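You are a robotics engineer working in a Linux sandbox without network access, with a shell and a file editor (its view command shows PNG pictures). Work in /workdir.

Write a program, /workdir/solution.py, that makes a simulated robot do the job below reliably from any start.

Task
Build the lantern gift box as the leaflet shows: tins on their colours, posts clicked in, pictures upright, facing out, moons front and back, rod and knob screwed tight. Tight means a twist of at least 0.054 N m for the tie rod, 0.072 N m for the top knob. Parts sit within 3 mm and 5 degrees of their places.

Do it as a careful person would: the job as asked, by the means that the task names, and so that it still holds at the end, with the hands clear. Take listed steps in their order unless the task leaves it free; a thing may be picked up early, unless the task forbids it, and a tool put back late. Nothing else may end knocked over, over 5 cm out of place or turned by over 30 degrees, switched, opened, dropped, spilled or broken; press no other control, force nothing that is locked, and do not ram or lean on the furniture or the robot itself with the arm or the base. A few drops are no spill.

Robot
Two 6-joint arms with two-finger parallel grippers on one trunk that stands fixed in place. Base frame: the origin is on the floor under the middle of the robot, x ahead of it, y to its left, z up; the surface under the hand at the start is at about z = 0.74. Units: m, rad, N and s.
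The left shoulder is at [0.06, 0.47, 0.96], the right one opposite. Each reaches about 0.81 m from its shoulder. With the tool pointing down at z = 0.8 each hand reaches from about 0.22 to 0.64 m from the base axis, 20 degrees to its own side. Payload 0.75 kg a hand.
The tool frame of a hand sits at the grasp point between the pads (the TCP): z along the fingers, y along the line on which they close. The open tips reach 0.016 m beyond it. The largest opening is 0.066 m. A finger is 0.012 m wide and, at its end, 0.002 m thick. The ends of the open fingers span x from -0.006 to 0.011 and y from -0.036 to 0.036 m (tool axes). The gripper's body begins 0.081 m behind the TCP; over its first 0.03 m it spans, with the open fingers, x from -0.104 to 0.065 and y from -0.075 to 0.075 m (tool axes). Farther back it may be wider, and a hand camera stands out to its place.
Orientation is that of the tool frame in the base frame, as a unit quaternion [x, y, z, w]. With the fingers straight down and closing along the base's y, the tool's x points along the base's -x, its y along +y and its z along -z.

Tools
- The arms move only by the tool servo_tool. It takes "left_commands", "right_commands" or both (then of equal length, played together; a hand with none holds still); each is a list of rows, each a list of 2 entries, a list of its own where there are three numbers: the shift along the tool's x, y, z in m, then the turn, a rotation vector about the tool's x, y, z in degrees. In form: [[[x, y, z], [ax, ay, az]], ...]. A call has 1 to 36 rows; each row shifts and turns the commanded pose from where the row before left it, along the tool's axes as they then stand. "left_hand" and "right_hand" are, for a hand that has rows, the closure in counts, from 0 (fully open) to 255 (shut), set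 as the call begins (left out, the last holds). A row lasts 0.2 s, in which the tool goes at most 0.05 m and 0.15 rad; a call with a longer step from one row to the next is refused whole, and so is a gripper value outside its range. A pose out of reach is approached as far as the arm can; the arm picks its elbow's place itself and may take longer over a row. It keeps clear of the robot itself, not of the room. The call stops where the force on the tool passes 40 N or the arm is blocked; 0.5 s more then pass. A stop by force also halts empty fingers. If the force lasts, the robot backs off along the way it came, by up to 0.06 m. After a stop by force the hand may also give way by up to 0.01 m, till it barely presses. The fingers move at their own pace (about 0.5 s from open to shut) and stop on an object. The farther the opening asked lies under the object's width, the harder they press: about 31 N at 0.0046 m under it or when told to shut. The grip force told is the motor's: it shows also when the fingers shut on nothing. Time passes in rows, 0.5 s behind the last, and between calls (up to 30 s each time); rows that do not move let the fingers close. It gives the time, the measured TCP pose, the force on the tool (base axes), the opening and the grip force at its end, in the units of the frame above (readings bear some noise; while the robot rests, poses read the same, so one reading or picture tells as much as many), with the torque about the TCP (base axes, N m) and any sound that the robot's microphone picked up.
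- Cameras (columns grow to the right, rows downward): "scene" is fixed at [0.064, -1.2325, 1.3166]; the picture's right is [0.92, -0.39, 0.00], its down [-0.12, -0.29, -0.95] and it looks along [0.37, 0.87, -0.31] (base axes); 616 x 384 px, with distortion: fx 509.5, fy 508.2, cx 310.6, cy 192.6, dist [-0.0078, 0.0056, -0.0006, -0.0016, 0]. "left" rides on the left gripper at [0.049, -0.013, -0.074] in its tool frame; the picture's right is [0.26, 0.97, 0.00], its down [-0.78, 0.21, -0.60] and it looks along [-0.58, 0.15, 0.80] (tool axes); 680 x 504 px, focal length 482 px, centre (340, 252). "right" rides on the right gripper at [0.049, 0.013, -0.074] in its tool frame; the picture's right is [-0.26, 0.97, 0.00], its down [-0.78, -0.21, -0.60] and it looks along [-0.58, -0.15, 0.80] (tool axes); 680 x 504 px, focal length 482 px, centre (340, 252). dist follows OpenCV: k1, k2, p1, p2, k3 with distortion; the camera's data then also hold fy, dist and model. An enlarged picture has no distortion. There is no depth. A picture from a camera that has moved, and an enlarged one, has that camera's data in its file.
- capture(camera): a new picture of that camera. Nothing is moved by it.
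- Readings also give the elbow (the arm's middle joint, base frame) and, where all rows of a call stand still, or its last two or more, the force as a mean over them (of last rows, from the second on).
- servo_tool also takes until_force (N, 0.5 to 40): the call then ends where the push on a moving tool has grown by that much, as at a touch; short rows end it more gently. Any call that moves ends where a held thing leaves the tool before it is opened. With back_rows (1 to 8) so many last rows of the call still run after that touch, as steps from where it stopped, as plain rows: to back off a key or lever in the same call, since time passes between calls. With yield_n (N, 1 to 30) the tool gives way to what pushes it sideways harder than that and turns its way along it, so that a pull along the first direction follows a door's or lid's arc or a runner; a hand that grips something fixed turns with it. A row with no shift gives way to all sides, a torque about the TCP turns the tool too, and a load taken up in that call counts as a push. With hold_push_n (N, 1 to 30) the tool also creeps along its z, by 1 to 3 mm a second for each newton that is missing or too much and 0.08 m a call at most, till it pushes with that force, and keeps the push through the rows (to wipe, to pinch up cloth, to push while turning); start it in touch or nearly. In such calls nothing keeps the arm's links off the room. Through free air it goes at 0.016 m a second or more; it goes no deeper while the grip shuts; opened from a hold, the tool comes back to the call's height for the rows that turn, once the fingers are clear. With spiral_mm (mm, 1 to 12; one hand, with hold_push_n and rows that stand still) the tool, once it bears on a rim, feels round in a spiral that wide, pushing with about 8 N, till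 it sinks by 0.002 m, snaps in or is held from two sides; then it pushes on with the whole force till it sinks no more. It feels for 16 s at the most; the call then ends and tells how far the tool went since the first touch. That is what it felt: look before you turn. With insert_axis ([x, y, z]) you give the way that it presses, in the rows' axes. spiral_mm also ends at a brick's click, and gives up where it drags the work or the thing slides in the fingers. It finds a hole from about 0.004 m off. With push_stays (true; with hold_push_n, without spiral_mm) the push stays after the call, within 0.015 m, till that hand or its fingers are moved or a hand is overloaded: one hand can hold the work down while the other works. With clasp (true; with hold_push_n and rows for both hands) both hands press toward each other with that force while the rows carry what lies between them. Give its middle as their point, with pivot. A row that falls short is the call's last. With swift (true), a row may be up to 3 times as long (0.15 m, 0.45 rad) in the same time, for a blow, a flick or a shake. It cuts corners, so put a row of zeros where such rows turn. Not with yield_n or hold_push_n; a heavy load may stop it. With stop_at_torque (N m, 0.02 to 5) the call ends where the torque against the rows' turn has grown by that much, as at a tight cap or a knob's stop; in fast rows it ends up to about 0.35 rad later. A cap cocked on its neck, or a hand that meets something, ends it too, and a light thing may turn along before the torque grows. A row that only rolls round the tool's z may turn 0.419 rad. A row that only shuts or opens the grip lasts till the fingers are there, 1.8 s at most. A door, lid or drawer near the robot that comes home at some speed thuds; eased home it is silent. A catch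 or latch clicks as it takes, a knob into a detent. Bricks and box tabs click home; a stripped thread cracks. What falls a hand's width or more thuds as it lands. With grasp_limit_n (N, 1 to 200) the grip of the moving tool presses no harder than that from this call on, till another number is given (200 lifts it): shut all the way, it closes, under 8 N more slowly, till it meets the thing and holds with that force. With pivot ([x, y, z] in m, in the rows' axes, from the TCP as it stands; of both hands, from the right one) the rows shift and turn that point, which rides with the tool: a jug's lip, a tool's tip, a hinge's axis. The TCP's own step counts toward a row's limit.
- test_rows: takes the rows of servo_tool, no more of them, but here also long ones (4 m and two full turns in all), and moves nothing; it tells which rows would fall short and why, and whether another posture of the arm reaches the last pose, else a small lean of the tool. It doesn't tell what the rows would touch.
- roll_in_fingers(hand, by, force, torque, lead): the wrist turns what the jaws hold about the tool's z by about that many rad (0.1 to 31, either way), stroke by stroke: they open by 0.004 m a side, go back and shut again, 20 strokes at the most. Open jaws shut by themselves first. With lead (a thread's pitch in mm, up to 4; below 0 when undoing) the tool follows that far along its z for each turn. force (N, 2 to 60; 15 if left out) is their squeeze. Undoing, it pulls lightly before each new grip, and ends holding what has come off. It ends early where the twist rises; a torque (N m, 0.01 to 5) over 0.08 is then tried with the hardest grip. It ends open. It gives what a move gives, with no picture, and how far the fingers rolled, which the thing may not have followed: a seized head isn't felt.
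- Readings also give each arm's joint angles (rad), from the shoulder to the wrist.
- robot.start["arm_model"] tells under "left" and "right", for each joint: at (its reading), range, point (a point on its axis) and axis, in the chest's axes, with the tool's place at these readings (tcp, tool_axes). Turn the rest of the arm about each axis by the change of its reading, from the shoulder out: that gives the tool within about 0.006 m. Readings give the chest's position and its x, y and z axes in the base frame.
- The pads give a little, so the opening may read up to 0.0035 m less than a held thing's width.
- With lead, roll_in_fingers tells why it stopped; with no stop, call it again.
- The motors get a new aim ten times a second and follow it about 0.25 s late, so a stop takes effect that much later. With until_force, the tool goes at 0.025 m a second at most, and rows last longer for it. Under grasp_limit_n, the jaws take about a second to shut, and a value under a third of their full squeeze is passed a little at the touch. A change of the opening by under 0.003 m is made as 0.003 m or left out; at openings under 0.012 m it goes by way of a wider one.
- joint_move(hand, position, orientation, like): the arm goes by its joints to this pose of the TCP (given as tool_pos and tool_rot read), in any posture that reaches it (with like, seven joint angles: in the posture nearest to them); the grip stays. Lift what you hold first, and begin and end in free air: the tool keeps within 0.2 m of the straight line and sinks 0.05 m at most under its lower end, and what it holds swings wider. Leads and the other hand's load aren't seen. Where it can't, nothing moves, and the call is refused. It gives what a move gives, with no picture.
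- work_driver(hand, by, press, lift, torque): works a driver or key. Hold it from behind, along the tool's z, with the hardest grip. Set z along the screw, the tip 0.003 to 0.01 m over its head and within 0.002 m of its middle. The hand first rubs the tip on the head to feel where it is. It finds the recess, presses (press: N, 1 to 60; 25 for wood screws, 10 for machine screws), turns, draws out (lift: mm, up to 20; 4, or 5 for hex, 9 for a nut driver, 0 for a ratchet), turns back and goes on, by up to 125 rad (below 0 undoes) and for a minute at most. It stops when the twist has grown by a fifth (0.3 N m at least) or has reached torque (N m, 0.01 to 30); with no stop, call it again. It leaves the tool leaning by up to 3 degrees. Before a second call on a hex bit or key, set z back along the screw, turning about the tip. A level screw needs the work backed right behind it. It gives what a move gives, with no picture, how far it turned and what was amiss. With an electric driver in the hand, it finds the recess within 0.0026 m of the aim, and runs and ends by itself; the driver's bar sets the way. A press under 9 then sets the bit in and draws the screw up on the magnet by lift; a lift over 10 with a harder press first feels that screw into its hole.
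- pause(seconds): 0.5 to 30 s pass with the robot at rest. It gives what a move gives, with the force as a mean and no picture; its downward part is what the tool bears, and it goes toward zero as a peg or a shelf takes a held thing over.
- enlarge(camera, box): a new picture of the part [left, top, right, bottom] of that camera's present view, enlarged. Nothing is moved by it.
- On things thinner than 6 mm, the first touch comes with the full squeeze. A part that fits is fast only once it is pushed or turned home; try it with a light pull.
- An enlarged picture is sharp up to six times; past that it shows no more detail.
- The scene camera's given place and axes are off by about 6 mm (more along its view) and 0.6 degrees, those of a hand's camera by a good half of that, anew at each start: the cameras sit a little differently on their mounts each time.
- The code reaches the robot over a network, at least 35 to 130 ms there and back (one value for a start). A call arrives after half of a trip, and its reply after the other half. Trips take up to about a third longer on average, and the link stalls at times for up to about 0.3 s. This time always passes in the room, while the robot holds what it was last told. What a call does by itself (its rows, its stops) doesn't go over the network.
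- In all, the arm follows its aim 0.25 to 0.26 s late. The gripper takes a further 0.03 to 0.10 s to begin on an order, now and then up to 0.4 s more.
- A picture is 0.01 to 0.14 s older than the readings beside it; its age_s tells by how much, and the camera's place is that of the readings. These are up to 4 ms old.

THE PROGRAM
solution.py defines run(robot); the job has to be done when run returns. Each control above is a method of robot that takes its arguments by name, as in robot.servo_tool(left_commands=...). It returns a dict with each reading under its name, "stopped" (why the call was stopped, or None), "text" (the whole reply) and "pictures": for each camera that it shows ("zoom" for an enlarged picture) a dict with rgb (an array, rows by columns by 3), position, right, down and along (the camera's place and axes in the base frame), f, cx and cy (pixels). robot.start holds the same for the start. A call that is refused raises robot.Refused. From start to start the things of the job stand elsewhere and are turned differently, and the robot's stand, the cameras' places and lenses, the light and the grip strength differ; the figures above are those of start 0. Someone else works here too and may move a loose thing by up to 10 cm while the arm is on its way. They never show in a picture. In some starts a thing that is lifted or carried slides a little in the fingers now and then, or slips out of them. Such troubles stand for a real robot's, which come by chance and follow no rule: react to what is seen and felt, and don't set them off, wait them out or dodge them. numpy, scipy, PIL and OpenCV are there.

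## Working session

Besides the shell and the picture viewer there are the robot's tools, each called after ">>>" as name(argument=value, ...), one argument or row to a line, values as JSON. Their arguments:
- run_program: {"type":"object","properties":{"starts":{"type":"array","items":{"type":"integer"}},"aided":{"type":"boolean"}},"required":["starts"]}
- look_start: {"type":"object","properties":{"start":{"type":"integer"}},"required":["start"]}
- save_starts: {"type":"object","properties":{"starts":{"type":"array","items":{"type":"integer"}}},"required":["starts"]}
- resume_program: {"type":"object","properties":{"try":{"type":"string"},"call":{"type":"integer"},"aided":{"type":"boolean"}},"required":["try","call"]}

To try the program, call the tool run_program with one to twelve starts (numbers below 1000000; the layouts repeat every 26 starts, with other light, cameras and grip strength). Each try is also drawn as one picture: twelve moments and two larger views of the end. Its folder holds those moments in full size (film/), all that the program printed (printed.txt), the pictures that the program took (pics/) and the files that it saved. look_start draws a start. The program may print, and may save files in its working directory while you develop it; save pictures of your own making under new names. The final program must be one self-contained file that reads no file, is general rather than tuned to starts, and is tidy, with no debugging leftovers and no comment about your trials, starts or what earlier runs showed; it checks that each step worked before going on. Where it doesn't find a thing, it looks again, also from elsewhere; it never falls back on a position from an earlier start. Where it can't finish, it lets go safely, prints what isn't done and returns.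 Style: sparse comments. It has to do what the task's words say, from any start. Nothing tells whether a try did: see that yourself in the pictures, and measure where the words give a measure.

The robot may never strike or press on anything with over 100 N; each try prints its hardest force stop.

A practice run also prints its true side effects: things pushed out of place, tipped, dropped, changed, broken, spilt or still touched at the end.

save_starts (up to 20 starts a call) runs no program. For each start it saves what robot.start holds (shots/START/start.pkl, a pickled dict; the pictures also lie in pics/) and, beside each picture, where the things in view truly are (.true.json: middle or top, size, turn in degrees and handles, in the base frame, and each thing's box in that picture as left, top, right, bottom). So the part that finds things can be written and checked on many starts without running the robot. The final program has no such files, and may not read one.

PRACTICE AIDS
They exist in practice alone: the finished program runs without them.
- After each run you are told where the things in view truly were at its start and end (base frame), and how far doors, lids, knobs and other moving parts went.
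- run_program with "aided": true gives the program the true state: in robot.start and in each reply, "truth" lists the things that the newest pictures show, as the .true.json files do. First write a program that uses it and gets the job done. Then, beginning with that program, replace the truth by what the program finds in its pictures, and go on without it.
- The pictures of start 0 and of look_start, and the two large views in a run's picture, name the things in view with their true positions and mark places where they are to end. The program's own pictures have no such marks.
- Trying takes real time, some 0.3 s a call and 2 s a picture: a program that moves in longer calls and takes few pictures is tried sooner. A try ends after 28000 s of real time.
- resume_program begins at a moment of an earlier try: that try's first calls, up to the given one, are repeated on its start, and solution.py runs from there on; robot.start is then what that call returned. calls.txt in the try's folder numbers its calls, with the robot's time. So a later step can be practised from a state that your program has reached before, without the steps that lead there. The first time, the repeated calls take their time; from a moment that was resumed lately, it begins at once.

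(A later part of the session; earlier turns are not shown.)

```bash
cd /workdir && cat src/h_run.py src/a_geom.py dev/aided.py dev/full.py build.py
```

```text
class Lantern(Job):
    done = 0

    def steps(self):
        step = functools.partial
        return [("finding the parts", self.survey), ("the base", self.place_base),
                *[(f"the {colour} tin", step(self.place_tin, i)) for i, colour in enumerate(COLOURS)],
                *[(f"post {i + 1}", step(self.place_post, i)) for i in range(4)],
                ("the tie rod", self.place_rod),
                *[(f"panel {n + 1}", step(self.place_panel, i)) for n, i in enumerate((1, 0, 3, 2))],
                ("the large roof", step(self.place_roof, self.roofs[0], LARGE_ROOF, 130)),
                ("the small roof", step(self.place_roof, self.roofs[1], SMALL_ROOF, 174)),
                ("the top knob", self.place_knob)]

    def survey(self):
        self.survey_rack()
        self.survey_base()
        self.find_roofs(self.roofs)

    def place_base(self):
        for attempt in range(3):
            self.slide_base()
            self.bench()
            note("   bench", self.base.place / MM, yaw_of(self.base.T) / DEG)  #dbg
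            if norm(self.base.place[:2] - BENCH) < 0.007:
                return

    def build(self):
        for name, step in self.steps()[self.done:]:
            note("STEP", self.done, name)  #dbg
            step()
            self.done += 1
            save(self, f"step{self.done}")  #dbg
        self.rest(self.right)


def run(robot):
    Lantern(robot).build()
"""Builds the lantern gift box with two soft arms, guided by edge models fitted to the hand cameras' pictures."""
import functools
import itertools

import cv2
import numpy as np
from scipy.spatial import ConvexHull
from scipy.spatial.transform import Rotation

MM = 1e-3
DEG = np.pi / 180
EX, EY, EZ = np.eye(3)


class Trouble(Exception):
    pass


class NoView(Trouble):
    pass


class Missing(Trouble):
    def __init__(self, body):
        super().__init__(f"the {body.name} isn't where it was")
        self.body = body


# ---------------------------------------------------------------- geometry

def unit(v):
    v = np.asarray(v, float)
    return v / np.maximum(np.linalg.norm(v, axis=-1, keepdims=True), 1e-12)


def norm(v):
    return float(np.linalg.norm(v))


def rot(v):
    return cv2.Rodrigues(np.asarray(v, float))[0]


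def rotvec(R):
    return Rotation.from_matrix(R[:3, :3]).as_rotvec()


def frame(p=(0, 0, 0), R=None):
    T = np.eye(4)
    T[:3, 3] = p
    if R is not None:
        T[:3, :3] = R
    return T


def level(x, y, z, yaw=0.0):
    return frame((x, y, z), rot(EZ * yaw))


def inv(T):
    return frame(-T[:3, :3].T @ T[:3, 3], T[:3, :3].T)


def apply(T, P):
    return np.asarray(P, float) @ T[:3, :3].T + T[:3, 3]


def twist(x):
    return frame(x[:3], rot(x[3:]))


def untwist(T):
    return np.r_[T[:3, 3], rotvec(T)]


def rigid(T):
    return twist(untwist(T))


def shifted(T, d):
    return frame(T[:3, 3] + d, T[:3, :3])


def yaw_of(T):
    return float(np.arctan2(T[1, 0] - T[0, 1], T[0, 0] + T[1, 1]))


def wrap(a, period=2 * np.pi):
    return (a + period / 2) % period - period / 2


def angle(a, b):
    return float(np.arccos(np.clip(unit(a) @ unit(b), -1, 1)))


def swing(a, b):
    """The least rotation that takes direction a to b."""
    return rot(unit(np.cross(a, b)) * angle(a, b))


def turn_about(axis, a, b):
    """The angle about an axis that takes a toward b."""
    return float(np.arctan2(axis @ np.cross(a, b), a @ b - (axis @ a) * (axis @ b)))


def adjoint(T):
    """Carries twists given in the frame T over to the frame that T is given in."""
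    R = T[:3, :3]
    return np.block([[R, np.cross(T[:3, 3], R.T).T], [np.zeros((3, 3)), R]])


def spread(shift, turn):
    return np.r_[np.broadcast_to(shift, 3) * MM, np.broadcast_to(turn, 3) * DEG]


def aim(heading, tilt=0.0, roll=0.0):
    """Tool axes: fingers down, then tilted out toward the heading, then rolled."""
    return rot(EZ * heading) @ rot(-EY * tilt) @ np.diag([-1.0, 1.0, -1.0]) @ rot(EZ * roll)


def blend(A, B, s):
    return frame(A[:3, 3] + s * (B[:3, 3] - A[:3, 3]), A[:3, :3] @ rot(s * rotvec(A[:3, :3].T @ B[:3, :3])))
def guess(job,robot):
    g=lambda n:truths(robot,n)
    b=g('lantern base')[0]; job.base=Body('base',base_shape(),level(*b['centre'][:2],.742,b['yaw']*DEG))
    posts=np.array(sorted([t['centre'] for t in g('corner post')],key=lambda c:c[1])); rod=np.array(g('tie rod')[0]['centre'])
    d=rod-posts[0]; yaw=np.arctan2(-d[0],d[1]); c=(posts.sum(0)+rod)/5
    rack=job.rack=Body('rack',rack_shape(),level(c[0],c[1],.74,yaw))
    job.tins=[Body('tin',tin_shape(),frame(np.array(p)*MM),rack) for p in TIN_SLOTS]
    job.posts=[Body('post',post_shape(),frame(np.array(p)*MM),rack) for p in POST_SLOTS]
    job.rod=Body('rod',rod_shape(),frame(np.array(ROD_SLOT)*MM),rack)
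    job.panels=[Body('panel',panel_shape(),frame(np.array(p)*MM,rot(EY*DEG*(2.7 if p[0]>100 else 0))),rack) for p in PANEL_SLOTS]
    job.roofs=[]
    for n,h,t in (('large roof',LARGE_ROOF,0),('small roof',SMALL_ROOF,0)):
        b=g(n)[0]; job.roofs.append(Body(n,roof_shape(*h),level(*b['centre'][:2],.749,b['yaw']*DEG)))
    job.things=[job.base,rack,job.rod]+job.tins+job.posts+job.panels+job.roofs
def survey(job):
    L,R=job.arms
    job.rest(R)
    stock=job.tins+job.posts+[job.rod,job.rack]+job.panels[:2]
    for arm,body,tg,focus,views in ((L,job.rack,stock,apply(job.rack.T,(-.02,0,.08)),[((-30,),.36,(0,)),((-85,-70),.33,(10,)),((15,0),.36,(25,10)),((-40,),.3,(30,20))]),
            (R,job.base,[job.base],job.base.place+[0,0,.03],[((40,),.33,(0,10)),((100,85),.3,(10,20)),((-5,10),.3,(20,10)),((50,),.24,(35,25))])):
        V=[]
        for az,d,t in views:
            job.travel(arm,job.viewpoint(arm,focus,az,(d,d+.05),t),still=4); v=arm.capture(); V.append((v,arm.reply))
        job.measure_mount(arm,[v for v,_ in V])
        for v,r in V:
            arm.read(r)
            if job.sight(arm,v,body,tg,60): job.calibration.solve()
        note(arm.side,arm.offsets/DEG,job.calibration.misses)
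        if arm is L: job.rest(L)
def save(job,name):
    class P(pickle.Pickler):
        def persistent_id(s,o): return 'robot' if o is job.left.robot else None
        def reducer_override(s,o):
            if isinstance(o,type) and o.__module__=='<run_path>': return eval,('__import__("builtins").CLASSES["%s"]'%o.__name__,)
            return NotImplemented
    keep=[getattr(a,'reply',None) for a in job.arms]
    for a in job.arms: a.reply=None
    P(open(name+'.pkl','wb')).dump((CALLS[0],job))
    for a,k in zip(job.arms,keep): a.reply=k
    note('SAVED',name,'real',round(time.time()-T0))
def restore(robot,path):
    import builtins; builtins.CLASSES=globals()
    class U(pickle.Unpickler):
        def persistent_load(s,p): return robot
    CALLS[0],job=U(open(path,'rb')).load()
    for a in job.arms: a.__dict__.setdefault('aimed',None)
    job.room.shape=room_shape()
    for a in job.arms: a.chain.sense=np.sign(a.chain.axes[5] @ a.chain.tool[:3, 2])
    job.__dict__.setdefault('knob',Body('knob',knob_shape()))
    for r,h in zip(job.roofs,(LARGE_ROOF,SMALL_ROOF)): r.shape=roof_shape(*h)
    for b in job.things:
        f={'post':post_shape,'rod':rod_shape,'base':base_shape,'knob':knob_shape}.get(b.name)
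        if f: b.shape=f()
    return job
T0=time.time()
def bench(job):
    L,R=job.arms
    job.slide_base(); c=job.base.place+[0,0,.03]
    job.calibrate(R,job.base,[job.base],c,[((70,),.28,(15,)),((130,120),.28,(10,))]); job.rest(R)
    job.calibrate(L,job.base,[job.base],c,[((-70,),.28,(15,)),((-130,-120),.28,(10,))])
    note(L.offsets/DEG,R.offsets/DEG,job.calibration.misses); note(job.base.place*1000,yaw_of(job.base.T)/DEG,job.rack.place*1000)
run=guarded(run)
import sys,glob,re
final='final' in sys.argv
parts=[open(f).read().rstrip('\n')+'\n' for f in sorted(glob.glob('src/*.py'))]
s='\n\n'.join(parts)
if final:
    s=''.join(l for l in s.splitlines(True) if not l.rstrip().endswith('#dbg'))
else:
    s+='\n\n'+open('dev/dbg.py').read()
    for f in sys.argv[1:]: s+='\n\n'+open(f).read()
open('solution.py','w').write(s)
compile(s,'solution.py','exec')
```

```bash
cd /workdir && cat src/d_arm.py src/c_parts.py
```

```text
# ---------------------------------------------------------------- arms

JOINTS = [0, 1, 3, 4, 5, 6]
FRICTION = np.array([5.5, 11, 5.5, 2, 2, 4]) * 1e-3  # how far each joint trails its command (rad)
STIFFNESS = np.array([110, 270, 240, 20, 37, 10])  # N m / rad
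STILL = [[0.0, 0.0, 0.0], [0.0, 0.0, 0.0]]


class Chain:
    """Kinematics of one arm, with the elbow up and the wrist bent down."""

    def __init__(self, start, side):
        model = start["arm_model"][side]
        chest = frame(start["chest position"], np.array(start["chest axes"]).T)
        self.home, self.limits = np.array(model["at"])[JOINTS], np.array(model["range"])[JOINTS]
        self.points = apply(chest, np.array(model["point"])[JOINTS])
        self.axes = unit(np.array(model["axis"])[JOINTS] @ chest[:3, :3].T)
        self.tool = chest @ frame(model["tcp"], Rotation.from_matrix(np.array(model["tool_axes"]).T).as_matrix())
        self.shoulder, self.elbow, self.wrist = self.points[[1, 2, 4]]
        self.back = apply(inv(self.tool), self.wrist)
        self.lengths = norm(self.elbow - self.shoulder), norm(self.wrist - self.elbow)
        self.sense = np.sign(self.axes[5] @ self.tool[:3, 2])

    def walk(self, q):
        """The tool's pose and each joint's point and axis."""
        R, t, points, axes = np.eye(3), np.zeros(3), [], []
        for p, a, d in zip(self.points, self.axes, q - self.home):
            points.append(R @ p + t)
            axes.append(R @ a)
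            R = R @ rot(a * d)
            t = points[-1] - R @ p
        return frame(t, R) @ self.tool, np.array(points), np.array(axes)

    def pose(self, q):
        return self.walk(q)[0]

    def jacobian(self, q, at):
        _, points, axes = self.walk(q)
        return np.c_[np.cross(axes, at - points), axes].T

    def stretch(self, T):
        return norm(apply(T, self.back) - self.shoulder) / sum(self.lengths)

    def solve(self, T, roll=0.0, most=0.985):
        """The joint angles for a tool pose, with the last one near roll; None if out of reach."""
        if self.stretch(T) > most:
            return None
        a, (l1, l2), d = self.axes, self.lengths, np.zeros(6)
        now, goal = self.wrist - self.shoulder, apply(T, self.back) - self.shoulder
        bend = [np.arccos(np.clip((v @ v - l1 ** 2 - l2 ** 2) / (2 * l1 * l2), -1, 1)) for v in (now, goal)]
        d[0], d[2] = turn_about(a[0], now, goal), bend[1] - bend[0]
        bent = self.elbow - self.shoulder + rot(a[2] * d[2]) @ (self.wrist - self.elbow)
        d[1] = turn_about(a[1], bent, rot(-a[0] * d[0]) @ goal)
        rest = (rot(a[0] * d[0]) @ rot(a[1] * (d[1] + d[2]))).T @ T[:3, :3] @ self.tool[:3, :3].T
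        d[4] = angle(a[3], rest @ a[5]) - angle(a[3], a[5])
        d[3] = turn_about(a[3], rot(a[4] * d[4]) @ a[5], rest @ a[5])
        d[5] = turn_about(a[5], a[4], rot(-a[4] * d[4]) @ rot(-a[3] * d[3]) @ rest @ a[4])
        q = self.home + d
        q[5] = roll + wrap(q[5] - roll)
        fits = (q > self.limits[:, 0] + 0.1).all() and (q < self.limits[:, 1] - 0.1).all()
        return q if fits and q[4] > 0.2 and abs(q[3]) < 2.0 else None


def pose_of(picture):
    axes = np.c_[picture["right"], picture["down"], picture["along"]]
    return frame(picture["position"], Rotation.from_matrix(axes).as_matrix())


class Arm:
    """An arm as it truly stands: its readings, put right by the joint offsets that the pictures show."""

    def __init__(self, robot, side):
        self.robot, self.side, self.chain = robot, side, Chain(robot.start, side)
        self.offsets, self.sag = np.zeros(6), np.zeros(6)
        self.load = self.mate = self.aimed = None
        self.snapped = False
        self.hand = Body(side + " hand")
        self.links = [Body(side + " link", link_shape()) for _ in range(2)]
        self.read(robot.start)
        self.command = self.reading.copy()
        self.mount = inv(self.chain.pose(self.reading)) @ pose_of(robot.start["pictures"][side])
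        self.camera = Body(side + " camera", camera_shape(), self.mount, self.hand)
        self.bodies = [self.hand, self.camera] + self.links

    def read(self, reply):
        def get(name):
            return np.array(reply[f"{self.side}_{name}"], float)
        told = frame(get("tool_pos"), Rotation.from_quat(get("tool_rot")).as_matrix())
        q = get("joint angles")[JOINTS]
        T, sigma = self.chain.pose(q), spread(0.25, 0.08)
        J = self.chain.jacobian(q, T[:3, 3]) / sigma[:, None]
        miss = np.r_[told[:3, 3] - T[:3, 3], rotvec(told @ inv(T))] / sigma
        self.reading = q + np.linalg.solve(J.T @ J + np.eye(6) / 0.0006 ** 2, J.T @ miss)
        self.force = get("mean force" if self.side + "_mean force" in reply else "wrist_force")
        self.opening, self.torque = float(get("opening")), get("torque")
        self.hand.shape = hand_shape(round(self.opening / MM))
        self.update()

    def update(self):
        self.q = self.reading + self.offsets
        self.hand.T, points, axes = self.chain.walk(self.q)
        for link, T in zip(self.links, self.link_poses(points, axes)):
            link.T = T

    @staticmethod
    def link_poses(points, axes):
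        along = unit([points[2] - points[1], points[4] - points[2]])
        return [frame(p, np.c_[np.cross(axes[1], z), axes[1], z]) for p, z in zip(points[1:3], along)]

    def ghost(self, q):
        """The arm's bodies as they would stand at other joint angles."""
        T, points, axes = self.chain.walk(q)
        return [Body("ghost", b.shape, P) for b, P in zip(self.bodies, [T, T @ self.camera.T] + self.link_poses(points, axes))]

    @property
    def pose(self):
        return self.chain.pose(self.q)

    @property
    def wound(self):
        """How far the hand is rolled clockwise from the middle of its range."""
        return self.chain.sense * self.reading[5]

    def solve(self, T, near=None):
        q = self.chain.solve(T, (self.q if near is None else near)[5], 0.996)
        if q is None:
            raise Trouble(f"the {self.side} arm can't reach there")
        return q

    def call(self, tool, **arguments):
        SPENT[0] -= time.time()  #dbg
        self.reply = getattr(self.robot, tool)(**arguments)
        SPENT[0] += time.time()  #dbg
        self.read(self.reply)
        self.mate.read(self.reply)
        self.snapped |= "snap" in self.reply["text"]
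        trace(self, tool, arguments, self.reply)  #dbg
        return self.reply

    def rebase(self):
        """After a stop the command lies at the measured pose, where the arm's weight bears on its friction."""
        self.command, self.sag = self.reading.copy(), -FRICTION * [0, 1, 1, 0, 0, 0]

    def send(self, rows, **options):
        for i in range(0, len(rows), 36):
            reply = self.call("servo_tool", **{self.side + "_commands": rows[i:i + 36]}, **options)
            if reply["stopped"] or ("out of reach" in reply["text"] and "short by 0.0 m and 0.0" not in reply["text"]):
                self.rebase()
                return reply["stopped"] or "out of reach"
        return None

    def follow(self, path, still=1, pace=1.0, extra=0.0, boldness=1.0, touching=False, **options):
        """Goes along a joint path, the commands running ahead by what friction makes each joint trail.

        When touching, the path goes on from the last one's end, however far the arm was held back from that.
        """
        rows, command = [], self.command + extra
        last, slack = self.q, np.clip((self.command - self.reading - self.sag) / FRICTION, -1, 1)
        if touching and self.aimed is not None:
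            last, slack = self.aimed
        T, travel = self.chain.pose(self.command), np.zeros(6)
        for q in path:
            step = np.where(np.abs(q - last) > 0.0009, q - last, 0)
            edge = np.where(step == 0, slack, np.sign(step) * np.maximum(boldness, np.sign(step) * slack))
            command = command + step + (edge - slack) * FRICTION
            last, slack, travel = last + step, edge, travel + np.abs(step)
            goal = self.chain.pose(command)
            rows += rows_between(T, goal, pace)
            T = goal
        stopped = self.send(rows + [STILL] * still, **options)
        self.aimed = (last, slack) if touching and not stopped else None
        if self.aimed is not None:
            self.command = command
        elif not stopped:
            slack = np.where(travel > 0.03, slack, np.clip(slack + (last - self.q) / FRICTION, -1, 1))
            self.command = self.reading + np.clip(command - self.reading, -0.06, 0.06)
            self.sag = self.command - self.reading - slack * FRICTION
        return stopped

    def ease(self):
        """Stops pushing: the command comes back to where the arm stands."""
        command = self.reading + self.sag
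        if not self.send(rows_between(self.chain.pose(self.command), self.chain.pose(command), 0.1) + [STILL]):
            self.command = command
        self.aimed = None

    def strain(self, force, at):
        """How far the joints' commands must lie beyond them to push with a force."""
        return self.chain.jacobian(self.q, at)[:3].T @ force / STIFFNESS

    def line(self, T, step=0.02):
        """The joint path that takes the tool straight to a pose."""
        start = self.pose
        change = untwist(inv(start) @ T)
        n = int(max(norm(change[:3]) / step, norm(change[3:]) / (step * 5))) + 1
        path = [self.q]
        for k in range(n):
            path.append(self.solve(blend(start, T, (k + 1) / n), path[-1]))
        return path[1:]

    def move(self, T, step=0.02, **options):
        return self.follow(self.line(T, step), **options)

    def settle(self, T, at=None, within=(1.0, 1.0, 1.5), tries=6):
        """Corrects the pose till the point `at` of the goal is met within so many mm."""
        at = T[:3, 3] if at is None else at
        goal, extra = self.solve(T), 0.0
        for n in range(tries + 1):
            miss = apply(self.pose @ inv(T), at) - at
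            if n == tries or (norm(miss / MM / within) < 1 and norm(rotvec(self.pose @ inv(T))) < 1.0 * DEG):
                note("      settle", n, miss / MM, rotvec(self.pose @ inv(T)) / DEG)  #dbg
                return miss
            before = self.q
            if self.follow([goal], still=2, extra=extra, boldness=0.8):
                raise Trouble(f"the {self.side} arm met something")
            stuck = (np.abs(goal - self.q) > 0.002) & (np.abs(self.q - before) < 0.001)
            extra = stuck * np.sign(goal - self.q) * FRICTION * 0.3

    def roll(self, turn, drop=0.0, pace=0.35, **options):
        """Rolls the hand about its fingers, clockwise as seen from the wrist."""
        n = int(abs(turn) / pace) + 1
        goal = self.solve(self.chain.pose(self.command) @ frame(EZ * drop, rot(EZ * turn)), self.command + self.chain.sense * turn)
        stopped = self.send([[[0.0, 0.0, drop / n], [0.0, 0.0, turn / n / DEG]]] * n, **options)
        if not stopped:
            self.command = goal
        self.aimed = None
        return stopped

    def grip(self, opening, force=200):
        counts = int(np.clip(255 * (1 - opening / 0.066), 0, 255))
        self.send([STILL] * (3 if force == 200 else 6), grasp_limit_n=force, **{self.side + "_hand": counts})

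    def capture(self, keep=False):
        """A view that rides on the hand or, to be kept, stays where it was taken."""
        CALLS[0] += 1  #dbg
        SPENT[1] -= time.time()  #dbg
        picture = self.robot.capture(camera=self.side)["pictures"][self.side]
        SPENT[1] += time.time()  #dbg
        hand, camera = self.ghost(self.q)[:2]
        return View(picture, camera, [hand]) if keep else View(picture, self.camera)


def rows_between(A, B, pace=1.0):
    change = untwist(inv(A) @ B)
    n = int(max(norm(change[:3]) / 0.045, norm(change[3:]) / 0.14) / pace) + 1
    poses = [blend(A, B, k / n) for k in range(n + 1)]
    steps = [untwist(inv(a) @ b) for a, b in zip(poses, poses[1:])]
    return [[step[:3].tolist(), (step[3:] / DEG).tolist()] for step in steps]


class Calibration:
    """Joint offsets, camera mounts and landmark poses from the places where the cameras saw the landmarks."""

    def __init__(self, arms):
        self.arms, self.sightings, self.marks = arms, [], {}
        self.mounts = {arm: (arm.camera.T.copy(), np.diag(spread((3.5, 3.5, 5), 0.35) ** 2)) for arm in arms}

    def add(self, arm, body, covariance):
        mark = self.marks.setdefault(body, Body(body.name, T=body.pose.copy()))
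        self.sightings.append((arm, arm.reading.copy(), mark, inv(body.pose) @ arm.camera.pose, covariance))

    def knows(self, arm):
        return any(sighting[0] is arm for sighting in self.sightings)

    def forget(self, body):
        """What was seen of the body still counts, but says nothing of where it is from now on."""
        self.marks.pop(body, None)

    def solve(self):
        marks = list(dict.fromkeys(s[2] for s in self.sightings))
        size = 24 + 6 * len(marks)
        for _ in range(5):
            H, g, misses = np.zeros((size, size)), np.zeros(size), []

            def term(miss, covariance, blocks, robust=False):
                J, W = np.zeros((6, size)), np.linalg.inv(covariance)
                for i, block in blocks:
                    J[:, i:i + 6] = block
                W = W / (1 + robust * miss @ W @ miss / 20)
                H[:] += J.T @ W @ J
                g[:] -= J.T @ W @ miss
            for k, arm in enumerate(self.arms):
                mount, covariance = self.mounts[arm]
                term(arm.offsets, np.diag(np.array([1.2, 1, 1, 2.5, 2.5, 3]) * DEG) ** 2, [(12 * k, np.eye(6))])
                term(untwist(inv(mount) @ arm.camera.T), covariance, [(12 * k + 6, np.eye(6))])
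            for k, mark in enumerate(marks):
                flat = level(*mark.place[:2], TABLE + FEET * (mark.name == "base"), yaw_of(mark.T))
                term(untwist(inv(flat) @ mark.T), np.diag(spread((500, 500, 1), (0.1, 0.1, 90)) ** 2), [(24 + 6 * k, np.eye(6))])
            for arm, reading, mark, seen, covariance in self.sightings:
                q = reading + arm.offsets
                camera = arm.chain.pose(q) @ arm.camera.T
                J = np.kron(np.eye(2), camera[:3, :3].T) @ arm.chain.jacobian(q, camera[:3, 3])
                noise = covariance + J @ J.T * 0.0006 ** 2 + np.diag(spread(0.15, 0.02) ** 2)
                miss, i = untwist(inv(mark.T @ seen) @ camera), 12 * self.arms.index(arm)
                term(miss, noise, [(i, J), (i + 6, np.eye(6)), (24 + 6 * marks.index(mark), -adjoint(inv(seen)))], _ > 1)
                misses.append(miss @ np.linalg.solve(noise, miss))  #dbg
            steps = np.linalg.solve(H, g).reshape(-1, 6)
            for k, arm in enumerate(self.arms):
                arm.offsets = arm.offsets + steps[2 * k]
                arm.camera.T = arm.camera.T @ twist(steps[2 * k + 1])
            for mark, step in zip(marks, steps[4:]):
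                mark.T = mark.T @ twist(step)
        self.misses = np.array(misses)  #dbg
        for arm in self.arms:
            arm.update()
        for body, mark in self.marks.items():
            body.T = mark.T.copy()
# ---------------------------------------------------------------- the kit and the grippers (mm)

TABLE = 0.74
FEET = 0.002  # under the base (m)
CORNERS = ((1, 1), (-1, 1), (-1, -1), (1, -1))
DECK, WELL, WELL_DEPTH, SOCKET, STUD = 30.0, 29.0, 14.0, 66.0, 9.5
TIN_HEIGHT, POST_HEIGHT, TENON, ROD_HEIGHT, PANEL_HEIGHT = 84.0, 144.0, 14.0, 214.0, 128.0
KNOB_HEIGHT, KNOB_SEAT, RACK_TOP, TRAY_TOP = 35.5, 204.0, 27.0, 9.0
KNOB_MIDDLE = EZ * 0.02  # of its head (m)
FINGERTIP = np.array([0.0033, 0.0, 0.0141])  # in the tool frame (m)
# half width of eaves and skirt, height of eaves, half width, foot and top of the collar
LARGE_ROOF, SMALL_ROOF = (93.9, 80, 8.2, 21.8, 29.9, 52.0), (53.8, 27, 5.3, 15.8, 21.0, 35.1)
TIN_SLOTS = [(-75, y, 17) for y in (-102, -34, 34, 102)]
POST_SLOTS = [(0, y, 13) for y in (-104, -52, 0, 52)]
ROD_SLOT = (0, 104, 5)
PANEL_SLOTS = [(x, y, 11) for x in (80, 140) for y in (-68, 68)]


def square(half, z, x=0.0, y=0.0):
    return [(x + a * half, y + b * half, z) for a, b in CORNERS]


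def quarters():
    return [rot(EZ * k * np.pi / 2) for k in range(4)]


def ring(half, z, n=4):
    return [R @ (half, t, z) for R in quarters() for t in np.linspace(-half, half, n, endpoint=False)]


def column(z0, z1, n):
    return [(0, 0, z) for z in np.linspace(z0, z1, n)]


def base_shape():
    S = Shape().box((-85, -85, 0), (85, 85, DECK))
    S.mark("red", ring(78, DECK) + ring(55, DECK, 2)).mark("red", ring(100, DECK / 2), -1)
    S.mark("red", square(WELL, DECK - WELL_DEPTH), -3).mark("vivid", square(WELL, DECK - WELL_DEPTH), 6)
    S.outline(square(85, DECK), EZ, RED)
    for R in quarters():
        S.line(R @ (85, -85, 0), R @ (85, 85, 0), EZ, R @ EX, contrast=RED)
        S.line(R @ (85, 85, 0), R @ (85, 85, DECK), R @ (-1, -1, 0), R @ EX, R @ EY, RED)
    for a, b in CORNERS:
        S.outline(square(6.25, DECK, a * SOCKET, b * SOCKET), EZ, RED, hole=True)
        S.circle(np.array([a * WELL, b * WELL, DECK]), 20.73, RED, hole=True)
    return S.lathe([(3, DECK), (3, DECK + 8), (2, DECK + 9)], GOLD)


def rack_shape():
    S = Shape().box((-110, -140, 0), (170, 140, RACK_TOP), ANY)
    for x, y, _ in TIN_SLOTS:
        S.circle(np.array([x, y, RACK_TOP]), 21.5, ANY, hole=True)
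    return S


def tin_shape():
    S = Shape().lathe([(20, 0.4), (20, TIN_HEIGHT - 0.4)], ANY).mark("vivid", square(9, TIN_HEIGHT) + column(40, 60, 2))
    S.circle(EZ * (TIN_HEIGHT - 0.4), 19.7, ANY, rim=True)
    S.circle(EZ * 0.4, 19.7, ANY, normal=-EZ, rim=True)
    return S


def post_shape():
    S = Shape().box((-8.87, -8.87, TENON), (8.87, 8.87, POST_HEIGHT - 0.15), DARK)
    S.box((-5.87, -5.87, 0.15), (5.87, 5.87, TENON), GOLD).mark("dark", column(50, 130, 6))
    for R in quarters():
        S.line(R @ (5.25, -2.4, POST_HEIGHT), R @ (5.25, 2.4, POST_HEIGHT), R @ -EX, EZ, contrast=GOLD)
        for s in (-1, 1):
            S.line(R @ (2.4, 2.4 * s, POST_HEIGHT), R @ (5.25, 2.4 * s, POST_HEIGHT), R @ EY * -s, EZ, contrast=GOLD)
            S.line(R @ (8.9, 2.35 * s, TENON + 2), R @ (8.9, 2.35 * s, POST_HEIGHT - 2), R @ EY * -s, R @ (0.06, s, 0), R @ (-1, s, 0), GOLD)
    return S


def rod_shape():
    S = Shape().lathe([(5.9, 0), (5.9, 197.5), (3, 201.5)], ANY).lathe([(2.9, 201.5), (2.9, 212.5)], GOLD)
    S.circle(EZ * 0, 5.7, ANY, normal=-EZ, rim=True)
    S.circle(EZ * (ROD_HEIGHT - 0.5), 2, GOLD, rim=True)
    return S.mark("gold", column(50, 190, 8))


def panel_shape():
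    return Shape().box((-1.5, -60.4, 0), (1.5, 60.4, PANEL_HEIGHT), ANY)


def roof_shape(half, skirt, eave, collar, foot, top):
    S = Shape().solid(square(half, eave) + square(half, eave + 3.8) + square(collar, 0.7 * foot + 0.3 * eave))
    S.box((-collar, -collar, eave), (collar, collar, top)).box((-skirt, -skirt, 0), (skirt, skirt, eave))
    for R in quarters():
        out = R @ EX
        S.line(R @ (half, -half, eave + 3.8), R @ (half, half, eave + 3.8), -out, EZ + 0.12 * out, contrast=RED)
        S.line(R @ (half, -half, eave), R @ (half, half, eave), EZ, out, contrast=WARM)
        S.line(R @ (collar, -collar, foot), R @ (collar, collar, foot), EZ, out, contrast=GOLD)
        S.line(R @ (collar, -collar, top), R @ (collar, collar, top), -EZ, out, contrast=GOLD)
        S.line(R @ (collar, collar, foot), R @ (collar, collar, top), R @ (-1, -1, 0), out, R @ EY, GOLD)
    S.outline(square(6.85, top), EZ, RED, hole=True)
    return S.mark("red", ring(half - 7, eave + 4) + ring(collar + 14, foot - 8, 2)).mark("red", ring(half + 9, eave), -1)


def knob_shape():
    S = Shape().lathe([(10.8, 0.2), (10.8, 13.6)], GOLD).lathe([(14.4, 13.6), (14.4, 26.2), (1.5, KNOB_HEIGHT)], GOLD)
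    S.circle(EZ * 0.2, 10.8, GOLD, normal=-EZ, rim=True)
    S.circle(EZ * 13.6, 14.4, GOLD, normal=-EZ, rim=True)
    S.circle(EZ * 26.2, 14.4, GOLD, rim=True)
    return S.mark("gold", column(3, 30, 4) + square(6, 20)).mark("gold", ring(24, 17, 2) + column(-20, 54, 2), -0.6)


@functools.lru_cache(None)
def hand_shape(opening):
    """Fingers and gripper body in the tool frame."""
    S = Shape()
    for s in (-1, 1):
        def at(*p):
            return (np.reshape(p, (-1, 3)) + [0, opening / 2, 0]) * [1, s, 1]
        A, B, C, E, F = at(8.2, -0.4, 14.1, -1.5, -0.4, 14.1, -20.85, 5, -38.5, 8.05, 2.35, 14.1, 18.6, 24.9, -38.5)
        S.solid(np.vstack([A, B, C, E, F, at(-1.5, 2.3, 14.1, 18.6, 5, -38.5, -20.8, 25, -38.5,
                                             -30, 8, -65, -30, 28, -65, 19, 8, -81, 19, 28, -81, -26, 8, -81, -26, 28, -81)]))
        S.solid(np.vstack([at(x, y, z) for y in (6, 28) for x, z in ((17, -38), (26, -44), (30, -53), (27, -63), (17, -67))]))
        for a, b, share in ((A, B, 1), (B, C, 0.6), (E, F, 0.5)):
            S.line(a, a + share * (b - a), (A + B + C + F) / 4 - a, 0.5 * EX - EZ, contrast=DARK)
    S.box((-24, -76, -103), (24, 76, -81)).box((-30, -32, -215), (40, 32, -103))
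    return S.box((-105, -26, -145), (-30, 26, -86)).box((24, -22, -106), (62, 22, -88))


def camera_shape():
    return Shape().box((-9, -9, -19), (9, 9, -1))


def link_shape():
    return Shape().box((-35, -35, -25), (35, 35, 330))


def room_shape():
    """The robot's stand, the leaflet with the wall behind it, and the end of the table that others use."""
    S = Shape().box((-300, -800, 600), (178, 800, 836)).box((750, -800, 600), (1000, 800, 1300))
    return S.box((280, 520, 600), (750, 900, 900))
```

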